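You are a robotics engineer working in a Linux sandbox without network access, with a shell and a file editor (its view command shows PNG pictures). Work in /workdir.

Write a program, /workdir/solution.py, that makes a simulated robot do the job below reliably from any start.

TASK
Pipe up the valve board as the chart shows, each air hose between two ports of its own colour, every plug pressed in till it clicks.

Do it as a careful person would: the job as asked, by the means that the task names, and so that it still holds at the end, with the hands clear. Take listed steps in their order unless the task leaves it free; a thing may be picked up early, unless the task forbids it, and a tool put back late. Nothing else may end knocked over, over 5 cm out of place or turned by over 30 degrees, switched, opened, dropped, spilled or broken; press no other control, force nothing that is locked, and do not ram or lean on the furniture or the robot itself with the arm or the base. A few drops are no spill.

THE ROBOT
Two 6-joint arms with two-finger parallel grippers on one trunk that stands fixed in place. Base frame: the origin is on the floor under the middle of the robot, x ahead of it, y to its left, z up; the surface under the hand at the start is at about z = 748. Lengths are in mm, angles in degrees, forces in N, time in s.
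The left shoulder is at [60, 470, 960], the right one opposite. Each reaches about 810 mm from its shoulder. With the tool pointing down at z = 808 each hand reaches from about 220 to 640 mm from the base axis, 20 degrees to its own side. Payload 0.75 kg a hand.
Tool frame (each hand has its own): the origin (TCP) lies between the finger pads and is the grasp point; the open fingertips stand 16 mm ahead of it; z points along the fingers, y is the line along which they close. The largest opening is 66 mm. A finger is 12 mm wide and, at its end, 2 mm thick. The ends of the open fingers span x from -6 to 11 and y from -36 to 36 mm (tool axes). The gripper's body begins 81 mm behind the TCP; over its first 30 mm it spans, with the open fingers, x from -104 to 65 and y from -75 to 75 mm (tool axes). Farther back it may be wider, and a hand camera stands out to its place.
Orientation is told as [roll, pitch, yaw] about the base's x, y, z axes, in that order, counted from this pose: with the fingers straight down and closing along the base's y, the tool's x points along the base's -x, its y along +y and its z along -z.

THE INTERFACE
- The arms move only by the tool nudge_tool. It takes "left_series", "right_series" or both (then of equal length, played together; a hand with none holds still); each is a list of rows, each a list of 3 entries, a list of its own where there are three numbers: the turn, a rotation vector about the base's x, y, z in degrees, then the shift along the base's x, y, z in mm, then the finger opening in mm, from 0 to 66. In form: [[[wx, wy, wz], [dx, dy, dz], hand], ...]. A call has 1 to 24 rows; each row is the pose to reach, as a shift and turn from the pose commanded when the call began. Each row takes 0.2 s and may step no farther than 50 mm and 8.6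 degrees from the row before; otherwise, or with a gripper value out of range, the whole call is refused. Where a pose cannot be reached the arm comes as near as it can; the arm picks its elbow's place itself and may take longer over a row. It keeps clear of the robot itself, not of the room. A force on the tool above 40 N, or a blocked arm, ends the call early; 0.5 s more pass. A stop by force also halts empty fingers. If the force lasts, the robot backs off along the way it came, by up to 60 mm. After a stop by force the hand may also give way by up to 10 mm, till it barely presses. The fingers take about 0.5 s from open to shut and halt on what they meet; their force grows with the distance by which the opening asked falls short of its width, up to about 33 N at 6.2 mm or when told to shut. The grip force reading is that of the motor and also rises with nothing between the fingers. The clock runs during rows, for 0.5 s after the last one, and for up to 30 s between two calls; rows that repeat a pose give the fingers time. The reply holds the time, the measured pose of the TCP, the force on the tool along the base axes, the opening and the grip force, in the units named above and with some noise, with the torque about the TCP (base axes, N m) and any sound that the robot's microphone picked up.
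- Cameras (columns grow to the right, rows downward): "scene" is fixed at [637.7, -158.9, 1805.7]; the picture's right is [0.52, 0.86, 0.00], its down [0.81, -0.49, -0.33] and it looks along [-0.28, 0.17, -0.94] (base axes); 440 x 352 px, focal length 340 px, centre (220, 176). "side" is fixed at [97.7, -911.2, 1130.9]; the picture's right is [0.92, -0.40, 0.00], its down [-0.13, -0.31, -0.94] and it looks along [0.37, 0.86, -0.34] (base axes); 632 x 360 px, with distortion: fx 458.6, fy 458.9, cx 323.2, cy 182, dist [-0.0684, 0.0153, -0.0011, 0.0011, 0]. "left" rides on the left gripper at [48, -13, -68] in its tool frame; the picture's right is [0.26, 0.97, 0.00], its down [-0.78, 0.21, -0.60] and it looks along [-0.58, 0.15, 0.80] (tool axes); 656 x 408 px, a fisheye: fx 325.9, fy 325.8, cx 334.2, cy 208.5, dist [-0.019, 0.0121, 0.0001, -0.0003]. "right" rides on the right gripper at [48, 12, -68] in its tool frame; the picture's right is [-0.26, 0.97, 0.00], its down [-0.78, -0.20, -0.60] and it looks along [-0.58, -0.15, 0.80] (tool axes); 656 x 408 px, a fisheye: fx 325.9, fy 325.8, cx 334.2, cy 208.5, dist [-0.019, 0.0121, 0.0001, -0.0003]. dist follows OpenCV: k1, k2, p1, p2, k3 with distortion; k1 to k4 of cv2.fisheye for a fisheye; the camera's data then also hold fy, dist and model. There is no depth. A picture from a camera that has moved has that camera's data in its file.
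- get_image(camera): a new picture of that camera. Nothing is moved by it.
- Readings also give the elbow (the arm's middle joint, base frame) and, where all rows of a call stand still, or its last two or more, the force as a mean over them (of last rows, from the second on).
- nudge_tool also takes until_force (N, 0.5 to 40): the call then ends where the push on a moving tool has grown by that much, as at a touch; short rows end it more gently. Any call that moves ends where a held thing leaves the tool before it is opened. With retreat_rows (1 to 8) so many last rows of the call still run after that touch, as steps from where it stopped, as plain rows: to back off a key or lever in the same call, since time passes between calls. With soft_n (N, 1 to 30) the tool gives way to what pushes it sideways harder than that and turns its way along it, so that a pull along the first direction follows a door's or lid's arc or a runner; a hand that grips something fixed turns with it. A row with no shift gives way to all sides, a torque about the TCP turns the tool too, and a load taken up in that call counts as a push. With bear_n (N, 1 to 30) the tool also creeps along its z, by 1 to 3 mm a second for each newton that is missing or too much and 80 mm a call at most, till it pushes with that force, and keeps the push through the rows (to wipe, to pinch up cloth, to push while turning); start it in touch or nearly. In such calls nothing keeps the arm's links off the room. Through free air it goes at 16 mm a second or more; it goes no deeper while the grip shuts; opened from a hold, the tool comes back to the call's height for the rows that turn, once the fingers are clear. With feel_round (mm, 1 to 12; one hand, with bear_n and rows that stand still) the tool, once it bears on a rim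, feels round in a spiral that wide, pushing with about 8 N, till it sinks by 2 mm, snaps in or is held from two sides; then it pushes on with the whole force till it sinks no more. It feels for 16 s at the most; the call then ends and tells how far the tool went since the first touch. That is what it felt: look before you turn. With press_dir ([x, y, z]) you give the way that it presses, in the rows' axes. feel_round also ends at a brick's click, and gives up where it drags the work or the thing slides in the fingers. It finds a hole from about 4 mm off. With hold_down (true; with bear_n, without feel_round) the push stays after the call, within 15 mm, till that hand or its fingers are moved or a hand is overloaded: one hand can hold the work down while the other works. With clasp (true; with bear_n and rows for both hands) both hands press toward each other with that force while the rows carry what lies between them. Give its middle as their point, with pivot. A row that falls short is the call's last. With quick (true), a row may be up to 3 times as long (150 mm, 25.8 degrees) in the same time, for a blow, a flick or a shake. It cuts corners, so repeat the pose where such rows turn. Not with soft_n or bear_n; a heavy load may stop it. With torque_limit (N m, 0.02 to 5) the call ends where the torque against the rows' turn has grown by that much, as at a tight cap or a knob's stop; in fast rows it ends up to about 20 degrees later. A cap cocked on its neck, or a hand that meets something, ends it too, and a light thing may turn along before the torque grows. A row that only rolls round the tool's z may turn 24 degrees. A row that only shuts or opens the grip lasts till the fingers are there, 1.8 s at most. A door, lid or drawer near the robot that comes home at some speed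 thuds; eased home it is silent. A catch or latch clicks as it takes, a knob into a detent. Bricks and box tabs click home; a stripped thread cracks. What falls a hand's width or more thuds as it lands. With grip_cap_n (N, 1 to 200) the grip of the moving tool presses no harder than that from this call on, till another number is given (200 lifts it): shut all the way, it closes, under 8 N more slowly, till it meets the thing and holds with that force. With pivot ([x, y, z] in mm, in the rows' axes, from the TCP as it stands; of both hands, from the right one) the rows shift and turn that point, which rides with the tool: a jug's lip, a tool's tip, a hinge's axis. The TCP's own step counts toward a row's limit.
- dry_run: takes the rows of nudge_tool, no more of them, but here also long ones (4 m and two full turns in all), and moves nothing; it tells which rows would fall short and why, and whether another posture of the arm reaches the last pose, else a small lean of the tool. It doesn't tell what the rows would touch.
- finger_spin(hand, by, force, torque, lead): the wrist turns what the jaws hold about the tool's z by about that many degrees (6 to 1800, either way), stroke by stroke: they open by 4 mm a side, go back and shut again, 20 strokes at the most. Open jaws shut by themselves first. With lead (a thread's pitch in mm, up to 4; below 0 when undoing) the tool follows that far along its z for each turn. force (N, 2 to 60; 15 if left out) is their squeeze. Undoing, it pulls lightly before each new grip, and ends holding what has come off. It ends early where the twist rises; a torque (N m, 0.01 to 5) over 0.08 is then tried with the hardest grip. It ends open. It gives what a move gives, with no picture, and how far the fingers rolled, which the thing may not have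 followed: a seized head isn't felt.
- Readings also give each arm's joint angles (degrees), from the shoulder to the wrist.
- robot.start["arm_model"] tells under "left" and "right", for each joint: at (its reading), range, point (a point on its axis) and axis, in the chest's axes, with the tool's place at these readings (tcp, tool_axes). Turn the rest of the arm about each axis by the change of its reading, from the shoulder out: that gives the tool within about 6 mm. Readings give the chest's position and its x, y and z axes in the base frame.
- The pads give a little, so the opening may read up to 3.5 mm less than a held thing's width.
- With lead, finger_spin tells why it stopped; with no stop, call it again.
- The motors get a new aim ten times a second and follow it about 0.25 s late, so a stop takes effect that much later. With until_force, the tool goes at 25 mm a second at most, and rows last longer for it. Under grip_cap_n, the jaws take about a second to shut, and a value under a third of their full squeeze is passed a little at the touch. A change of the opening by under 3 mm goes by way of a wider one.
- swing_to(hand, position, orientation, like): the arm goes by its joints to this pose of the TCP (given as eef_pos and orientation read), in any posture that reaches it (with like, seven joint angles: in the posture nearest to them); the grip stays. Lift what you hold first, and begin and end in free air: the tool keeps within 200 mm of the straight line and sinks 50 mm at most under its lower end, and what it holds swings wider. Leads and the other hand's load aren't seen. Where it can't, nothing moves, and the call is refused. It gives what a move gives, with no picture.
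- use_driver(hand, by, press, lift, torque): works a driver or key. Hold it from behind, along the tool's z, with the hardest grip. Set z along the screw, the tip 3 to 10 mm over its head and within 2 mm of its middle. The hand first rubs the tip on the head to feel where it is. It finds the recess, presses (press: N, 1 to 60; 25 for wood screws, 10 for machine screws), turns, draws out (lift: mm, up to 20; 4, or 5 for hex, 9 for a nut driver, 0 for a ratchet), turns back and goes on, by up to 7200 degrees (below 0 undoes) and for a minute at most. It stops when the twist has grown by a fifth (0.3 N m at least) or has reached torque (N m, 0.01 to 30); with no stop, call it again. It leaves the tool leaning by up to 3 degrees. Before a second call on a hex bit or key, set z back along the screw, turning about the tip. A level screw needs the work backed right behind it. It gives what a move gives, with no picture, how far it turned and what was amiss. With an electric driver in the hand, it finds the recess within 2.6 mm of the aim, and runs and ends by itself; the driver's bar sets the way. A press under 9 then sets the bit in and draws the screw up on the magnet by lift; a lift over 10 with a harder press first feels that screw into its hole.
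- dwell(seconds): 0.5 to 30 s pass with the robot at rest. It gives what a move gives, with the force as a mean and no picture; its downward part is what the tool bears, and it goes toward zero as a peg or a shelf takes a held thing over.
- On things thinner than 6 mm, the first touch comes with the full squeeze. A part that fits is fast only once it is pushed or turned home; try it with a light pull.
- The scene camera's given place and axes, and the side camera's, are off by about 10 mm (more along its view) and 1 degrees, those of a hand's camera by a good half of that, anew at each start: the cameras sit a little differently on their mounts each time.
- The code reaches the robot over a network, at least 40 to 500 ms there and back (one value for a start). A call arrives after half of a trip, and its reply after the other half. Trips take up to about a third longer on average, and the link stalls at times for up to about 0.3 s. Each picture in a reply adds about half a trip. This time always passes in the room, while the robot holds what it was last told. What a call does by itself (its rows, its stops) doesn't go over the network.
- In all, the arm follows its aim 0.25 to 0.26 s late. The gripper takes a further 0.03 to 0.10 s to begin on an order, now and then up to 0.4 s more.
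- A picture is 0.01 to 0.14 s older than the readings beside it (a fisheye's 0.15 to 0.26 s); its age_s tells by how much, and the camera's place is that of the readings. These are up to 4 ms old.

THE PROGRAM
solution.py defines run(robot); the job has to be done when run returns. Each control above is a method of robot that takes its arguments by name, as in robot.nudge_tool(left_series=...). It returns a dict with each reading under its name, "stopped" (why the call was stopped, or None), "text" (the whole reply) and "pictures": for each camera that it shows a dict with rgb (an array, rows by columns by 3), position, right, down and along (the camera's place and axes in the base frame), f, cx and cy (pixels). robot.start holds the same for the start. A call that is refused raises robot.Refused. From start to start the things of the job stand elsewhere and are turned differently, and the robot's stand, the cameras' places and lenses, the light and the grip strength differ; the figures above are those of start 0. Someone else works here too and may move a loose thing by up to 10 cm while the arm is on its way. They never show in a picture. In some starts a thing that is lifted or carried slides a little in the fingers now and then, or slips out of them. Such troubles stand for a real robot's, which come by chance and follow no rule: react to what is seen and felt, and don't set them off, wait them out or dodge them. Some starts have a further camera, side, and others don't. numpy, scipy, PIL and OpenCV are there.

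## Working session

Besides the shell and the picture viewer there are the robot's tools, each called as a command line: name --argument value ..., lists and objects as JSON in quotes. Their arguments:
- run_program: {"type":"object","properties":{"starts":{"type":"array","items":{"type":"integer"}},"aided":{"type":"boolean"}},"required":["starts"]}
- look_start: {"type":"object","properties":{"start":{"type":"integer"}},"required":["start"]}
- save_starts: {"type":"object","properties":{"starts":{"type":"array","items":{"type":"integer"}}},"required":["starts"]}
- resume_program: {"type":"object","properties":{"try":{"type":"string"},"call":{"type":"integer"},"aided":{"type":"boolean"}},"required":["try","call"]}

Start 0 reads:
time_s: 0.0
left_eef_pos: [319.9, 152.3, 1029.5]
left_orientation: [0.5, 0.3, -0.1]
left_contact_force: [-0.4, -0.6, -0.3]
left_torque: [-0.05, -0.02, -0.03]
left_width: 66.1
left_finger_force: 0.1
left_joint angles: [50.8, 10.5, 0.0, 82.4, 0.0, 87.8, 50.6]
left_elbow: [131.3, 383.4, 1244.4]
right_eef_pos: [333.8, -118.0, 1012.1]
right_orientation: [-0.6, 0.4, 0.0]
right_contact_force: [0.1, 0.2, 0.6]
right_torque: [0.0, 0.01, 0.0]
right_width: 66.0
right_finger_force: 0.0
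right_joint angles: [52.1, 17.9, 0.0, 75.0, 0.0, 87.8, 52.0]
right_elbow: [150.1, -349.8, 1226.8]
chest position: [0.0, -0.1, 960.2]
chest axes: [[1.0, 0.0, 0.0], [0.0, 1.0, 0.0], [0.0, 0.0, 1.0]]
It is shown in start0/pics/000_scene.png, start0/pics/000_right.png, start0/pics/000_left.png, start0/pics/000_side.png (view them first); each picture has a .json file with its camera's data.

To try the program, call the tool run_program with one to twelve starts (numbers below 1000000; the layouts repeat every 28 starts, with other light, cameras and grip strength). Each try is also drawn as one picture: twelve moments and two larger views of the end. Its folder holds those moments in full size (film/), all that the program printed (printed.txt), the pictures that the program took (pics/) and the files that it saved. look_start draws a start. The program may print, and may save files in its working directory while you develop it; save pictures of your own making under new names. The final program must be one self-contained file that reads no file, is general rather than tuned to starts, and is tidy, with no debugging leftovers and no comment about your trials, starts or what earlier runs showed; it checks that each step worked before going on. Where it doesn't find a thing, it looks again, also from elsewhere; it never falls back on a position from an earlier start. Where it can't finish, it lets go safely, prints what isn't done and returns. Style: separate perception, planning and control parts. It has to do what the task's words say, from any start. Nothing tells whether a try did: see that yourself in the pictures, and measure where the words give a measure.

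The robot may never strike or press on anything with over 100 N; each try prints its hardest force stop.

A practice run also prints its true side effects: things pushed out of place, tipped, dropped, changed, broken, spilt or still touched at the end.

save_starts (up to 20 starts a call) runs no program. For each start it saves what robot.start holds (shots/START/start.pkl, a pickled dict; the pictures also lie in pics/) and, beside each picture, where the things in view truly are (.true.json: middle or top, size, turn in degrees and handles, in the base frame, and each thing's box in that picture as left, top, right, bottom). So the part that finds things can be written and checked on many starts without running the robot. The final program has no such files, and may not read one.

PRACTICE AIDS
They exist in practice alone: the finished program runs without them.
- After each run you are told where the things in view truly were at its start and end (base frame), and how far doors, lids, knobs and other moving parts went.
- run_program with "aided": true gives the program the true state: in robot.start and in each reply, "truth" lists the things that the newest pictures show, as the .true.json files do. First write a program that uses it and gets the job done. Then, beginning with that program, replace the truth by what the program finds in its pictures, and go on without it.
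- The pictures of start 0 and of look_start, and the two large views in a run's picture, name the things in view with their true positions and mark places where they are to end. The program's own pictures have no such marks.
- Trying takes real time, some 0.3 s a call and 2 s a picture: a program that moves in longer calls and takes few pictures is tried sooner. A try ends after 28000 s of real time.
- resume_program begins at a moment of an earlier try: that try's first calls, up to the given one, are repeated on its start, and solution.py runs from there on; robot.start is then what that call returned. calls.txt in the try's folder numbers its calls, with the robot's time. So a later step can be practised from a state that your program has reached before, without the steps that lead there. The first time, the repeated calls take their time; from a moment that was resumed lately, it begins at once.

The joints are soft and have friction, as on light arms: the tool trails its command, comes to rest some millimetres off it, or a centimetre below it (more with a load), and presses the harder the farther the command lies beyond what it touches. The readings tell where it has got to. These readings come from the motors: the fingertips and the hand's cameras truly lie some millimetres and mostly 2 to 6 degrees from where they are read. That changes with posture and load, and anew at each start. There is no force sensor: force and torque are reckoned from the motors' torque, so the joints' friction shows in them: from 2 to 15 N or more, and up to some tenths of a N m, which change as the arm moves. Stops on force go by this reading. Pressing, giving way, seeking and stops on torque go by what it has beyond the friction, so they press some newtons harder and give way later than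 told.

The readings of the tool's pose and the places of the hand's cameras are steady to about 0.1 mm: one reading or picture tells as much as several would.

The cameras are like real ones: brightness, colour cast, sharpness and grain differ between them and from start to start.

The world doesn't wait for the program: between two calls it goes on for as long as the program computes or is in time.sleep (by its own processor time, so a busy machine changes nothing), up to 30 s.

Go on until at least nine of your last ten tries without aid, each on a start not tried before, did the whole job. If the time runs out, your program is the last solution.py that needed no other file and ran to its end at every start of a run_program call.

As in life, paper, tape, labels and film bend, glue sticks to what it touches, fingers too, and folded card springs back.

```bash
cd /workdir; ls -laR . | head -60; cat start0/pics/*.json; nproc; free -g; python3 -c "import cv2, numpy, scipy; print(cv2.__version__, numpy.__version__, scipy.__version__)"
```

```text
.:
total 16
drwxr-xr-x  4 agent agent 4096 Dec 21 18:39 .
drwxr-xr-x 22 root  root  4096 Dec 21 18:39 ..
drwxr-xr-x  2 agent agent 4096 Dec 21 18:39 pics
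drwxr-xr-x  3 agent agent 4096 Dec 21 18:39 start0

./pics:
total 8
drwxr-xr-x 2 agent agent 4096 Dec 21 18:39 .
drwxr-xr-x 4 agent agent 4096 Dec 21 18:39 ..

./start0:
total 12
drwxr-xr-x 3 agent agent 4096 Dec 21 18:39 .
drwxr-xr-x 4 agent agent 4096 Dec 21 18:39 ..
drwxr-xr-x 2 agent agent 4096 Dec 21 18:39 pics

./start0/pics:
total 1272
drwxr-xr-x 2 agent agent   4096 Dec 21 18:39 .
drwxr-xr-x 3 agent agent   4096 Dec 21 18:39 ..
-rw-r--r-- 1 agent agent    271 Jan  1  1970 000_left.json
-rw-r--r-- 1 agent agent 371252 Jan  1  1970 000_left.png
-rw-r--r-- 1 agent agent    272 Jan  1  1970 000_right.json
-rw-r--r-- 1 agent agent 354163 Jan  1  1970 000_right.png
-rw-r--r-- 1 agent agent    196 Jan  1  1970 000_scene.json
-rw-r--r-- 1 agent agent 237098 Jan  1  1970 000_scene.png
-rw-r--r-- 1 agent agent    275 Jan  1  1970 000_side.json
-rw-r--r-- 1 agent agent 311098 Jan  1  1970 000_side.png
{"position": [272.7, 139.1, 1097.6], "right": [-0.2537, 0.9672, 0.0101], "down": [0.7797, 0.1983, 0.594], "along": [0.5726, 0.1586, -0.8044], "f": 325.9, "cx": 334.2, "cy": 208.5, "fy": 325.8, "dist": [-0.019, 0.0121, 0.0001, -0.0003], "model": "fisheye", "age_s": 0.181}{"position": [286.0, -105.4, 1080.5], "right": [0.2563, 0.9665, -0.0125], "down": [0.78, -0.1992, 0.5933], "along": [0.571, -0.1618, -0.8049], "f": 325.9, "cx": 334.2, "cy": 208.5, "fy": 325.8, "dist": [-0.019, 0.0121, 0.0001, -0.0003], "model": "fisheye", "age_s": 0.216}{"position": [637.7, -158.9, 1805.7], "right": [0.5183, 0.8552, 0.0], "down": [0.8076, -0.4895, -0.3289], "along": [-0.2813, 0.1705, -0.9444], "f": 339.6, "cx": 220.0, "cy": 176.0, "age_s": 0.106}{"position": [97.7, -911.2, 1130.9], "right": [0.9183, -0.3959, 0.0], "down": [-0.1345, -0.3119, -0.9406], "along": [0.3723, 0.8637, -0.3396], "f": 458.6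, "cx": 323.2, "cy": 182.0, "fy": 458.9, "dist": [-0.0684, 0.0153, -0.0011, 0.0011, 0], "model": "radial", "age_s": 0.117}2
               total        used        free      shared  buff/cache   available
Mem:               3           0           3           0           0           3
Swap:              0           0           0
4.12.0 2.3.5 1.16.1
```

View /workdir/start0/pics/000_scene.png

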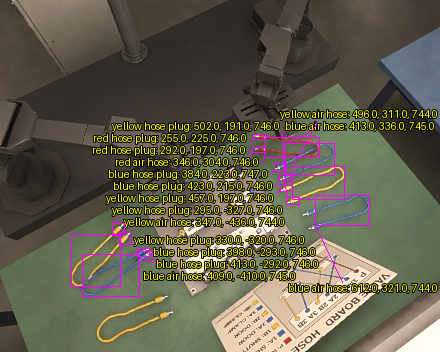

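View /workdir/start0/pics/000_right.png

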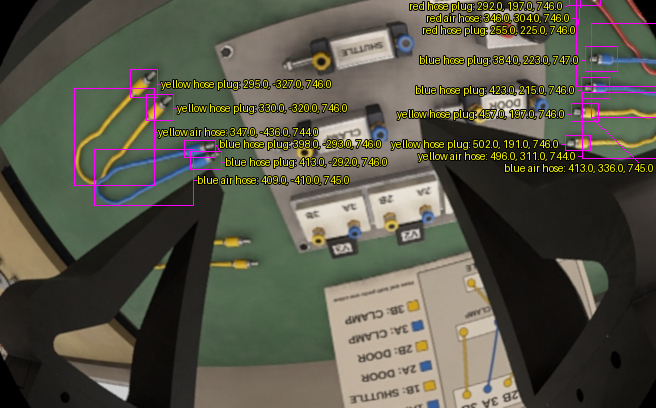

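View /workdir/start0/pics/000_left.png

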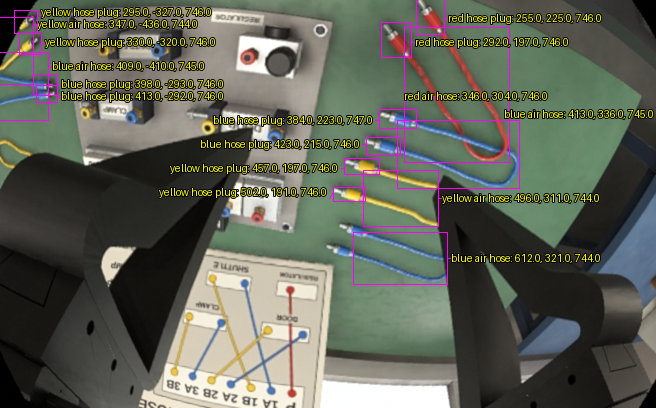

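View /workdir/start0/pics/000_side.png

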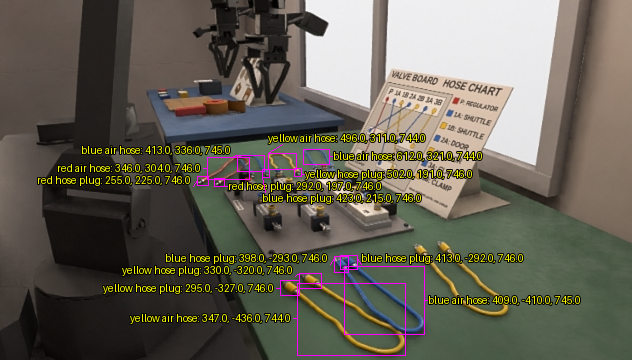

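save_starts --starts '[0,1,2,3,4,5,6,7,8,9,10,11,12,13]'

```text
shots/0: start.pkl, pics/000_scene.true.json, pics/000_right.true.json, pics/000_left.true.json, pics/000_side.true.json
shots/1: start.pkl, pics/000_scene.true.json, pics/000_right.true.json, pics/000_left.true.json, pics/000_side.true.json
shots/2: start.pkl, pics/000_scene.true.json, pics/000_right.true.json, pics/000_left.true.json, pics/000_side.true.json
shots/3: start.pkl, pics/000_scene.true.json, pics/000_right.true.json, pics/000_left.true.json, pics/000_side.true.json
shots/4: start.pkl, pics/000_scene.true.json, pics/000_right.true.json, pics/000_left.true.json, pics/000_side.true.json
shots/5: start.pkl, pics/000_scene.true.json, pics/000_right.true.json, pics/000_left.true.json, pics/000_side.true.json
shots/6: start.pkl, pics/000_scene.true.json, pics/000_right.true.json, pics/000_left.true.json, pics/000_side.true.json
shots/7: start.pkl, pics/000_scene.true.json, pics/000_right.true.json, pics/000_left.true.json, pics/000_side.true.json
shots/8: start.pkl, pics/000_scene.true.json, pics/000_right.true.json, pics/000_left.true.json, pics/000_side.true.json
shots/9: start.pkl, pics/000_scene.true.json, pics/000_right.true.json, pics/000_left.true.json, pics/000_side.true.json
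shots/10: start.pkl, pics/000_scene.true.json, pics/000_right.true.json, pics/000_left.true.json, pics/000_side.true.json
shots/11: start.pkl, pics/000_scene.true.json, pics/000_right.true.json, pics/000_left.true.json, pics/000_side.true.json
shots/12: start.pkl, pics/000_scene.true.json, pics/000_right.true.json, pics/000_left.true.json, pics/000_side.true.json
shots/13: start.pkl, pics/000_scene.true.json, pics/000_right.true.json, pics/000_left.true.json, pics/000_side.true.json
```

```bash
cd /workdir; ls shots/0 shots/0/pics; for c in scene right left side; do echo $c; cat shots/0/pics/000_$c.true.json; echo; done; python3 -c "
import pickle
d=pickle.load(open('shots/0/start.pkl','rb'))
for k,v in d.items():
    if k!='pictures': print(k, v)
for k,v in d['pictures'].items(): print(k,{a:(b.shape if a=='rgb' else b) for a,b in v.items()})
"
```

```text
shots/0:
pics
start.pkl

shots/0/pics:
000_left.json
000_left.png
000_left.true.json
000_right.json
000_right.png
000_right.true.json
000_scene.json
000_scene.png
000_scene.true.json
000_side.json
000_side.png
000_side.true.json
scene
{"time_s": 0.0, "things": [{"name": "red air hose", "centre": [346.0, 304.0, 746.0], "corners": [[270.0, 244.0, 746.0], [307.0, 216.0, 746.0], [407.0, 354.0, 746.0], [382.0, 378.0, 751.0]], "top_z": 751.0, "box": [265, 137, 319, 157]}, {"name": "red hose plug", "centre": [255.0, 225.0, 746.0], "size": [14.0, 12.0, 38.0], "yaw": -39.0, "tilt": 90, "foot_top_z": [737.0, 756.0], "box": [253, 134, 266, 139]}, {"name": "red hose plug", "centre": [292.0, 197.0, 746.0], "size": [14.0, 12.0, 38.0], "yaw": -37.0, "tilt": 90, "foot_top_z": [737.0, 756.0], "box": [252, 147, 265, 152]}, {"name": "blue air hose", "centre": [413.0, 336.0, 745.0], "corners": [[385.0, 247.0, 748.0], [425.0, 239.0, 746.0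], [437.0, 410.0, 743.0], [399.0, 413.0, 743.0]], "top_z": 749.0, "box": [285, 143, 334, 175]}, {"name": "blue hose plug", "centre": [384.0, 223.0, 747.0], "size": [14.0, 12.0, 38.0], "yaw": -10.0, "tilt": 85, "foot_top_z": [736.0, 757.0], "box": [274, 163, 286, 170]}, {"name": "blue hose plug", "centre": [423.0, 215.0, 746.0], "size": [14.0, 12.0, 38.0], "yaw": -5.0, "tilt": 90, "foot_top_z": [737.0, 755.0], "box": [279, 174, 291, 181]}, {"name": "yellow air hose", "centre": [347.0, -436.0, 744.0], "corners": [[301.0, -350.0, 746.0], [353.0, -512.0, 743.0], [389.0, -503.0, 743.0], [338.0, -343.0, 746.0]], "top_z": 746.0, "box": [71, 234, 120, 286]}, {"name": "yellow hose plug", "centre": [295.0, -327.0, 746.0], "size": [14.0, 12.0, 38.0], "yaw": 16.0, "tilt": 90, "foot_top_z": [737.0, 755.0], "box": [112, 223, 124, 235]}, {"name": "yellow hose plug", "centre": [330.0, -320.0, 746.0], "size": [14.0, 12.0, 38.0], "yaw": 19.0, "tilt": 90, "foot_top_z": [737.0, 755.0], "box": [119, 232, 130, 244]}, {"name": "blue air hose", "centre": [409.0, -410.0, 745.0], "corners": [[397.0, -317.0, 746.0], [400.0, -495.0, 749.0], [429.0, -487.0, 745.0], [416.0, -316.0, 746.0]], "top_z": 749.0, "box": [82, 254, 139, 296]}, {"name": "blue hose plug", "centre": [398.0, -293.0, 746.0], "size": [14.0, 12.0, 38.0], "yaw": -4.0, "tilt": 90, "foot_top_z": [737.0, 755.0], "box": [136, 248, 149, 256]}, {"name": "blue hose plug", "centre": [413.0, -292.0, 746.0], "size": [14.0, 12.0, 38.0], "yaw": 6.0, "tilt": 90, "foot_top_z": [737.0, 755.0], "box": [139, 251, 152, 261]}, {"name": "yellow air hose", "centre": [496.0, 311.0, 744.0], "corners": [[460.0, 221.0, 746.0], [506.0, 214.0, 746.0], [524.0, 385.0, 743.0], [489.0, 394.0, 743.0]], "top_z": 746.0, "box": [292, 166, 344, 199]}, {"name": "yellow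 hose plug", "centre": [457.0, 197.0, 746.0], "size": [14.0, 12.0, 38.0], "yaw": -8.0, "tilt": 90, "foot_top_z": [737.0, 755.0], "box": [280, 185, 292, 191]}, {"name": "yellow hose plug", "centre": [502.0, 191.0, 746.0], "size": [14.0, 12.0, 38.0], "yaw": -8.0, "tilt": 90, "foot_top_z": [737.0, 755.0], "box": [286, 197, 299, 204]}, {"name": "blue air hose", "centre": [612.0, 321.0, 744.0], "corners": [[568.0, 236.0, 746.0], [613.0, 225.0, 746.0], [646.0, 393.0, 743.0], [608.0, 398.0, 743.0]], "top_z": 746.0, "box": [315, 195, 369, 225]}]}
right
{"time_s": 0.0, "things": [{"name": "red air hose", "centre": [346.0, 304.0, 746.0], "corners": [[270.0, 244.0, 746.0], [307.0, 216.0, 746.0], [407.0, 354.0, 746.0], [382.0, 378.0, 751.0]], "top_z": 751.0, "box": [576, -44, 677, 86]}, {"name": "red hose plug", "centre": [255.0, 225.0, 746.0], "size": [14.0, 12.0, 38.0], "yaw": -39.0, "tilt": 90, "foot_top_z": [737.0, 756.0], "box": [582, -55, 614, -21]}, {"name": "red hose plug", "centre": [292.0, 197.0, 746.0], "size": [14.0, 12.0, 38.0], "yaw": -37.0, "tilt": 90, "foot_top_z": [737.0, 756.0], "box": [569, -26, 600, 5]}, {"name": "blue air hose", "centre": [413.0, 336.0, 745.0], "corners": [[385.0, 247.0, 748.0], [425.0, 239.0, 746.0], [437.0, 410.0, 743.0], [399.0, 413.0, 743.0]], "top_z": 749.0, "box": [591, 23, 686, 117]}, {"name": "blue hose plug", "centre": [384.0, 223.0, 747.0], "size": [14.0, 12.0, 38.0], "yaw": -10.0, "tilt": 85, "foot_top_z": [736.0, 757.0], "box": [585, 46, 617, 71]}, {"name": "blue hose plug", "centre": [423.0, 215.0, 746.0], "size": [14.0, 12.0, 38.0], "yaw": -5.0, "tilt": 90, "foot_top_z": [737.0, 755.0], "box": [581, 77, 609, 98]}, {"name": "yellow air hose", "centre": [347.0, -436.0, 744.0], "corners": [[301.0, -350.0, 746.0], [353.0, -512.0, 743.0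], [389.0, -503.0, 743.0], [338.0, -343.0, 746.0]], "top_z": 746.0, "box": [74, 88, 154, 185]}, {"name": "yellow hose plug", "centre": [295.0, -327.0, 746.0], "size": [14.0, 12.0, 38.0], "yaw": 16.0, "tilt": 90, "foot_top_z": [737.0, 755.0], "box": [130, 69, 157, 97]}, {"name": "yellow hose plug", "centre": [330.0, -320.0, 746.0], "size": [14.0, 12.0, 38.0], "yaw": 19.0, "tilt": 90, "foot_top_z": [737.0, 755.0], "box": [146, 94, 173, 120]}, {"name": "blue air hose", "centre": [409.0, -410.0, 745.0], "corners": [[397.0, -317.0, 746.0], [400.0, -495.0, 749.0], [429.0, -487.0, 745.0], [416.0, -316.0, 746.0]], "top_z": 749.0, "box": [94, 149, 193, 205]}, {"name": "blue hose plug", "centre": [398.0, -293.0, 746.0], "size": [14.0, 12.0, 38.0], "yaw": -4.0, "tilt": 90, "foot_top_z": [737.0, 755.0], "box": [184, 140, 215, 157]}, {"name": "blue hose plug", "centre": [413.0, -292.0, 746.0], "size": [14.0, 12.0, 38.0], "yaw": 6.0, "tilt": 90, "foot_top_z": [737.0, 755.0], "box": [190, 151, 221, 169]}, {"name": "yellow air hose", "centre": [496.0, 311.0, 744.0], "corners": [[460.0, 221.0, 746.0], [506.0, 214.0, 746.0], [524.0, 385.0, 743.0], [489.0, 394.0, 743.0]], "top_z": 746.0, "box": [582, 92, 666, 158]}, {"name": "yellow hose plug", "centre": [457.0, 197.0, 746.0], "size": [14.0, 12.0, 38.0], "yaw": -8.0, "tilt": 90, "foot_top_z": [737.0, 755.0], "box": [571, 103, 598, 121]}, {"name": "yellow hose plug", "centre": [502.0, 191.0, 746.0], "size": [14.0, 12.0, 38.0], "yaw": -8.0, "tilt": 90, "foot_top_z": [737.0, 755.0], "box": [565, 135, 590, 150]}, {"name": "blue air hose", "centre": [612.0, 321.0, 744.0], "corners": [[568.0, 236.0, 746.0], [613.0, 225.0, 746.0], [646.0, 393.0, 743.0], [608.0, 398.0, 743.0]], "top_z": 746.0}]}
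left
{"time_s": 0.0, "things": [{"name": "red air hose", "centre": [346.0, 304.0, 746.0], "corners": [[270.0, 244.0, 746.0], [307.0, 216.0, 746.0], [407.0, 354.0, 746.0], [382.0, 378.0, 751.0]], "top_z": 751.0, "box": [404, 27, 509, 162]}, {"name": "red hose plug", "centre": [255.0, 225.0, 746.0], "size": [14.0, 12.0, 38.0], "yaw": -39.0, "tilt": 90, "foot_top_z": [737.0, 756.0], "box": [416, -2, 444, 34]}, {"name": "red hose plug", "centre": [292.0, 197.0, 746.0], "size": [14.0, 12.0, 38.0], "yaw": -37.0, "tilt": 90, "foot_top_z": [737.0, 756.0], "box": [381, 22, 411, 57]}, {"name": "blue air hose", "centre": [413.0, 336.0, 745.0], "corners": [[385.0, 247.0, 748.0], [425.0, 239.0, 746.0], [437.0, 410.0, 743.0], [399.0, 413.0, 743.0]], "top_z": 749.0, "box": [397, 120, 519, 188]}, {"name": "blue hose plug", "centre": [384.0, 223.0, 747.0], "size": [14.0, 12.0, 38.0], "yaw": -10.0, "tilt": 85, "foot_top_z": [736.0, 757.0], "box": [379, 109, 416, 128]}, {"name": "blue hose plug", "centre": [423.0, 215.0, 746.0], "size": [14.0, 12.0, 38.0], "yaw": -5.0, "tilt": 90, "foot_top_z": [737.0, 755.0], "box": [366, 137, 400, 155]}, {"name": "yellow air hose", "centre": [347.0, -436.0, 744.0], "corners": [[301.0, -350.0, 746.0], [353.0, -512.0, 743.0], [389.0, -503.0, 743.0], [338.0, -343.0, 746.0]], "top_z": 746.0, "box": [-20, 17, 33, 84]}, {"name": "yellow hose plug", "centre": [295.0, -327.0, 746.0], "size": [14.0, 12.0, 38.0], "yaw": 16.0, "tilt": 90, "foot_top_z": [737.0, 755.0], "box": [14, 10, 37, 33]}, {"name": "yellow hose plug", "centre": [330.0, -320.0, 746.0], "size": [14.0, 12.0, 38.0], "yaw": 19.0, "tilt": 90, "foot_top_z": [737.0, 755.0], "box": [19, 33, 41, 54]}, {"name": "blue air hose", "centre": [409.0, -410.0, 745.0], "corners": [[397.0, -317.0, 746.0], [400.0,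 -495.0, 749.0], [429.0, -487.0, 745.0], [416.0, -316.0, 746.0]], "top_z": 749.0, "box": [-25, 52, 48, 120]}, {"name": "blue hose plug", "centre": [398.0, -293.0, 746.0], "size": [14.0, 12.0, 38.0], "yaw": -4.0, "tilt": 90, "foot_top_z": [737.0, 755.0], "box": [33, 74, 57, 95]}, {"name": "blue hose plug", "centre": [413.0, -292.0, 746.0], "size": [14.0, 12.0, 38.0], "yaw": 6.0, "tilt": 90, "foot_top_z": [737.0, 755.0], "box": [36, 85, 57, 102]}, {"name": "yellow air hose", "centre": [496.0, 311.0, 744.0], "corners": [[460.0, 221.0, 746.0], [506.0, 214.0, 746.0], [524.0, 385.0, 743.0], [489.0, 394.0, 743.0]], "top_z": 746.0, "box": [363, 170, 438, 226]}, {"name": "yellow hose plug", "centre": [457.0, 197.0, 746.0], "size": [14.0, 12.0, 38.0], "yaw": -8.0, "tilt": 90, "foot_top_z": [737.0, 755.0], "box": [344, 158, 379, 174]}, {"name": "yellow hose plug", "centre": [502.0, 191.0, 746.0], "size": [14.0, 12.0, 38.0], "yaw": -8.0, "tilt": 90, "foot_top_z": [737.0, 755.0], "box": [333, 187, 365, 201]}, {"name": "blue air hose", "centre": [612.0, 321.0, 744.0], "corners": [[568.0, 236.0, 746.0], [613.0, 225.0, 746.0], [646.0, 393.0, 743.0], [608.0, 398.0, 743.0]], "top_z": 746.0, "box": [353, 232, 447, 284]}]}
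side
{"time_s": 0.0, "things": [{"name": "red air hose", "centre": [346.0, 304.0, 746.0], "corners": [[270.0, 244.0, 746.0], [307.0, 216.0, 746.0], [407.0, 354.0, 746.0], [382.0, 378.0, 751.0]], "top_z": 751.0, "box": [207, 157, 249, 179]}, {"name": "red hose plug", "centre": [255.0, 225.0, 746.0], "size": [14.0, 12.0, 38.0], "yaw": -39.0, "tilt": 90, "foot_top_z": [737.0, 756.0], "box": [197, 176, 208, 185]}, {"name": "red hose plug", "centre": [292.0, 197.0, 746.0], "size": [14.0, 12.0, 38.0], "yaw": -37.0, "tilt": 90, "foot_top_z": [737.0, 756.0], "box": [214, 178, 224, 186]}, {"name": "blue air hose", "centre": [413.0, 336.0, 745.0], "corners": [[385.0, 247.0, 748.0], [425.0, 239.0, 746.0], [437.0, 410.0, 743.0], [399.0, 413.0, 743.0]], "top_z": 749.0, "box": [237, 155, 264, 171]}, {"name": "blue hose plug", "centre": [384.0, 223.0, 747.0], "size": [14.0, 12.0, 38.0], "yaw": -10.0, "tilt": 85, "foot_top_z": [736.0, 757.0]}, {"name": "blue hose plug", "centre": [423.0, 215.0, 746.0], "size": [14.0, 12.0, 38.0], "yaw": -5.0, "tilt": 90, "foot_top_z": [737.0, 755.0], "box": [262, 169, 269, 177]}, {"name": "yellow air hose", "centre": [347.0, -436.0, 744.0], "corners": [[301.0, -350.0, 746.0], [353.0, -512.0, 743.0], [389.0, -503.0, 743.0], [338.0, -343.0, 746.0]], "top_z": 746.0, "box": [297, 283, 405, 355]}, {"name": "yellow hose plug", "centre": [295.0, -327.0, 746.0], "size": [14.0, 12.0, 38.0], "yaw": 16.0, "tilt": 90, "foot_top_z": [737.0, 755.0], "box": [280, 280, 299, 295]}, {"name": "yellow hose plug", "centre": [330.0, -320.0, 746.0], "size": [14.0, 12.0, 38.0], "yaw": 19.0, "tilt": 90, "foot_top_z": [737.0, 755.0], "box": [299, 273, 321, 288]}, {"name": "blue air hose", "centre": [409.0, -410.0, 745.0], "corners": [[397.0, -317.0, 746.0], [400.0, -495.0, 749.0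], [429.0, -487.0, 745.0], [416.0, -316.0, 746.0]], "top_z": 749.0, "box": [344, 266, 424, 334]}, {"name": "blue hose plug", "centre": [398.0, -293.0, 746.0], "size": [14.0, 12.0, 38.0], "yaw": -4.0, "tilt": 90, "foot_top_z": [737.0, 755.0], "box": [334, 256, 348, 272]}, {"name": "blue hose plug", "centre": [413.0, -292.0, 746.0], "size": [14.0, 12.0, 38.0], "yaw": 6.0, "tilt": 90, "foot_top_z": [737.0, 755.0], "box": [340, 255, 357, 269]}, {"name": "yellow air hose", "centre": [496.0, 311.0, 744.0], "corners": [[460.0, 221.0, 746.0], [506.0, 214.0, 746.0], [524.0, 385.0, 743.0], [489.0, 394.0, 743.0]], "top_z": 746.0, "box": [268, 153, 296, 169]}, {"name": "yellow hose plug", "centre": [457.0, 197.0, 746.0], "size": [14.0, 12.0, 38.0], "yaw": -8.0, "tilt": 90, "foot_top_z": [737.0, 755.0]}, {"name": "yellow hose plug", "centre": [502.0, 191.0, 746.0], "size": [14.0, 12.0, 38.0], "yaw": -8.0, "tilt": 90, "foot_top_z": [737.0, 755.0], "box": [294, 168, 301, 176]}, {"name": "blue air hose", "centre": [612.0, 321.0, 744.0], "corners": [[568.0, 236.0, 746.0], [613.0, 225.0, 746.0], [646.0, 393.0, 743.0], [608.0, 398.0, 743.0]], "top_z": 746.0, "box": [303, 149, 329, 164]}]}
stopped None
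text time_s: 0.0
left_eef_pos: [319.9, 152.3, 1029.5]
left_orientation: [0.5, 0.3, -0.1]
left_contact_force: [-0.4, -0.6, -0.3]
left_torque: [-0.05, -0.02, -0.03]
left_width: 66.1
left_finger_force: 0.1
left_joint angles: [50.8, 10.5, 0.0, 82.4, 0.0, 87.8, 50.6]
left_elbow: [131.3, 383.4, 1244.4]
right_eef_pos: [333.8, -118.0, 1012.1]
right_orientation: [-0.6, 0.4, 0.0]
right_contact_force: [0.1, 0.2, 0.6]
right_torque: [0.0, 0.01, 0.0]
right_width: 66.0
right_finger_force: 0.0
right_joint angles: [52.1, 17.9, 0.0, 75.0, 0.0, 87.8, 52.0]
right_elbow: [150.1, -349.8, 1226.8]
chest position: [0.0, -0.1, 960.2]
chest axes: [[1.0, 0.0, 0.0], [0.0, 1.0, 0.0], [0.0, 0.0, 1.0]]
time_s 0.0
left_eef_pos [319.9, 152.3, 1029.5]
left_orientation [0.5, 0.3, -0.1]
left_contact_force [-0.4, -0.6, -0.3]
left_torque [-0.05, -0.02, -0.03]
left_width 66.1
left_finger_force 0.1
left_joint angles [50.8, 10.5, 0.0, 82.4, 0.0, 87.8, 50.6]
left_elbow [131.3, 383.4, 1244.4]
right_eef_pos [333.8, -118.0, 1012.1]
right_orientation [-0.6, 0.4, 0.0]
right_contact_force [0.1, 0.2, 0.6]
right_torque [0.0, 0.01, 0.0]
right_width 66.0
right_finger_force 0.0
right_joint angles [52.1, 17.9, 0.0, 75.0, 0.0, 87.8, 52.0]
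right_elbow [150.1, -349.8, 1226.8]
chest position [0.0, -0.1, 960.2]
chest axes [[1.0, 0.0, 0.0], [0.0, 1.0, 0.0], [0.0, 0.0, 1.0]]
arm_model {'left': {'at': [50.75, 10.49, 0.0, 82.37, -0.05, 87.81, 50.63], 'range': [[-175.0, 175.0], [-104.0, 70.0], [0.0, 0.0], [2.0, 178.0], [-175.0, 175.0], [-105.0, 126.0], [-175.0, 175.0]], 'point': [[60.0, 470.0, -48.0], [60.0, 470.0, 0.0], [60.0, 470.0, 0.0], [131.6, 382.4, 284.2], [258.0, 227.7, 274.2], [321.2, 150.3, 269.2], [320.4, 151.3, 164.5]], 'axis': [[0.0, 0.0, -1.0], [0.7744, 0.6327, 0.0], [0.0, 0.0, 0.0], [0.7744, 0.6327, 0.0], [-0.6319, 0.7735, 0.0498], [0.7745, 0.6326, 0.0008], [0.0067, -0.0095, 0.9999]], 'slides': [False, False, False, False, False, False, False], 'tcp': [319.9, 152.2, 69.5], 'tool_axes': [[-1.0, 0.0014, 0.006], [0.0014, 1.0, 0.0095], [-0.0059, 0.0095, -0.9999]]}, 'right': {'at': [52.12, 17.91, 0.0, 75.0, 0.0, 87.84, 52.04], 'range': [[-175.0, 175.0], [-104.0, 70.0], [0.0, 0.0], [2.0, 178.0], [-175.0, 175.0], [-105.0, 126.0], [-175.0, 175.0]], 'point': [[60.0, -470.0, -48.1], [60.0, -470.0, 0.0], [60.0, -470.0, 0.0], [151.4, -352.4, 267.1], [274.1, -194.8, 257.0], [335.4, -115.9, 251.9], [334.6, -117.0, 147.2]], 'axis': [[0.0, 0.0, 1.0], [-0.7893, 0.614, 0.0], [0.0, 0.0, 0.0], [-0.7893, 0.614, 0.0], [0.6132, 0.7883, -0.0508], [-0.7893, 0.614, -0.0001], [-0.0081, -0.0105, -0.9999]], 'slides': [False, False, False, False, False, False, False], 'tcp': [333.9, -118.0, 52.2], 'tool_axes': [[-1.0, -0.0006, 0.0073], [-0.0007, 0.9999, -0.0105], [-0.0073, -0.0105, -0.9999]]}}
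scene {'position': array([ 637.7, -158.9, 1805.7]), 'right': array([0.5183, 0.8552, 0.    ]), 'down': array([ 0.8076, -0.4895, -0.3289]), 'along': array([-0.2813,  0.1705, -0.9444]), 'f': 339.6, 'cx': 220.0, 'cy': 176.0, 'age_s': 0.106, 'rgb': (352, 440, 3)}
right {'position': array([ 286. , -105.4, 1080.5]), 'right': array([ 0.2563,  0.9665, -0.0125]), 'down': array([ 0.78  , -0.1992,  0.5933]), 'along': array([ 0.571 , -0.1618, -0.8049]), 'f': 325.9, 'cx': 334.2, 'cy': 208.5, 'fy': 325.8, 'dist': array([-0.019 ,  0.0121,  0.0001, -0.0003]), 'model': 'fisheye', 'age_s': 0.216, 'rgb': (408, 656, 3)}
left {'position': array([ 272.7,  139.1, 1097.6]), 'right': array([-0.2537,  0.9672,  0.0101]), 'down': array([0.7797, 0.1983, 0.594 ]), 'along': array([ 0.5726,  0.1586, -0.8044]), 'f': 325.9, 'cx': 334.2, 'cy': 208.5, 'fy': 325.8, 'dist': array([-0.019 ,  0.0121,  0.0001, -0.0003]), 'model': 'fisheye', 'age_s': 0.181, 'rgb': (408, 656, 3)}
side {'position': array([  97.7, -911.2, 1130.9]), 'right': array([ 0.9183, -0.3959,  0.    ]), 'down': array([-0.1345, -0.3119, -0.9406]), 'along': array([ 0.3723,  0.8637, -0.3396]), 'f': 458.6, 'cx': 323.2, 'cy': 182.0, 'fy': 458.9, 'dist': array([-0.0684,  0.0153, -0.0011,  0.0011,  0.    ]), 'model': 'radial', 'age_s': 0.117, 'rgb': (360, 632, 3)}
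```

save_starts --starts '[14,15,16,17,18,19,20,21,22,23,24,25,26,27]'

```text
shots/14: start.pkl, pics/000_scene.true.json, pics/000_right.true.json, pics/000_left.true.json, pics/000_side.true.json
shots/15: start.pkl, pics/000_scene.true.json, pics/000_right.true.json, pics/000_left.true.json, pics/000_side.true.json
shots/16: start.pkl, pics/000_scene.true.json, pics/000_right.true.json, pics/000_left.true.json, pics/000_side.true.json
shots/17: start.pkl, pics/000_scene.true.json, pics/000_right.true.json, pics/000_left.true.json, pics/000_side.true.json
shots/18: start.pkl, pics/000_scene.true.json, pics/000_right.true.json, pics/000_left.true.json, pics/000_side.true.json
shots/19: start.pkl, pics/000_scene.true.json, pics/000_right.true.json, pics/000_left.true.json, pics/000_side.true.json
shots/20: start.pkl, pics/000_scene.true.json, pics/000_right.true.json, pics/000_left.true.json, pics/000_side.true.json
shots/21: start.pkl, pics/000_scene.true.json, pics/000_right.true.json, pics/000_left.true.json, pics/000_side.true.json
shots/22: start.pkl, pics/000_scene.true.json, pics/000_right.true.json, pics/000_left.true.json, pics/000_side.true.json
shots/23: start.pkl, pics/000_scene.true.json, pics/000_right.true.json, pics/000_left.true.json, pics/000_side.true.json
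shots/24: start.pkl, pics/000_scene.true.json, pics/000_right.true.json, pics/000_left.true.json, pics/000_side.true.json
shots/25: start.pkl, pics/000_scene.true.json, pics/000_right.true.json, pics/000_left.true.json, pics/000_side.true.json
shots/26: start.pkl, pics/000_scene.true.json, pics/000_right.true.json, pics/000_left.true.json, pics/000_side.true.json
shots/27: start.pkl, pics/000_scene.true.json, pics/000_right.true.json, pics/000_left.true.json, pics/000_side.true.json
```

```bash
cd /workdir; mkdir -p tmp; cat > tmp/mont.py <<'E'
import sys, cv2, numpy as np
def mont(ims, cols, scale=1.0):
    ims=[cv2.resize(i,None,fx=scale,fy=scale,interpolation=cv2.INTER_CUBIC if scale>1 else cv2.INTER_AREA) for i in ims]
    h=max(i.shape[0] for i in ims); w=max(i.shape[1] for i in ims)
    rows=(len(ims)+cols-1)//cols
    out=np.zeros((rows*h,cols*w,3),np.uint8)
    for k,i in enumerate(ims):
        if i.ndim==2: i=cv2.cvtColor(i,cv2.COLOR_GRAY2BGR)
        r,c=divmod(k,cols); out[r*h:r*h+i.shape[0],c*w:c*w+i.shape[1]]=i
    return out
if __name__=='__main__':
    out,cols,scale=sys.argv[1],int(sys.argv[2]),float(sys.argv[3])
    cv2.imwrite(out,mont([cv2.imread(f) for f in sys.argv[4:]],cols,scale))
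E
python3 tmp/mont.py tmp/a.png 2 1.5 shots/0/pics/000_{left,right,scene,side}.png
python3 tmp/mont.py tmp/b.png 4 1 shots/{1,2,3,4,5,6,7,8,9,10,11,12}/pics/000_scene.png
ls shots/*/pics/000_side.png | wc -l
```

```text
28
```

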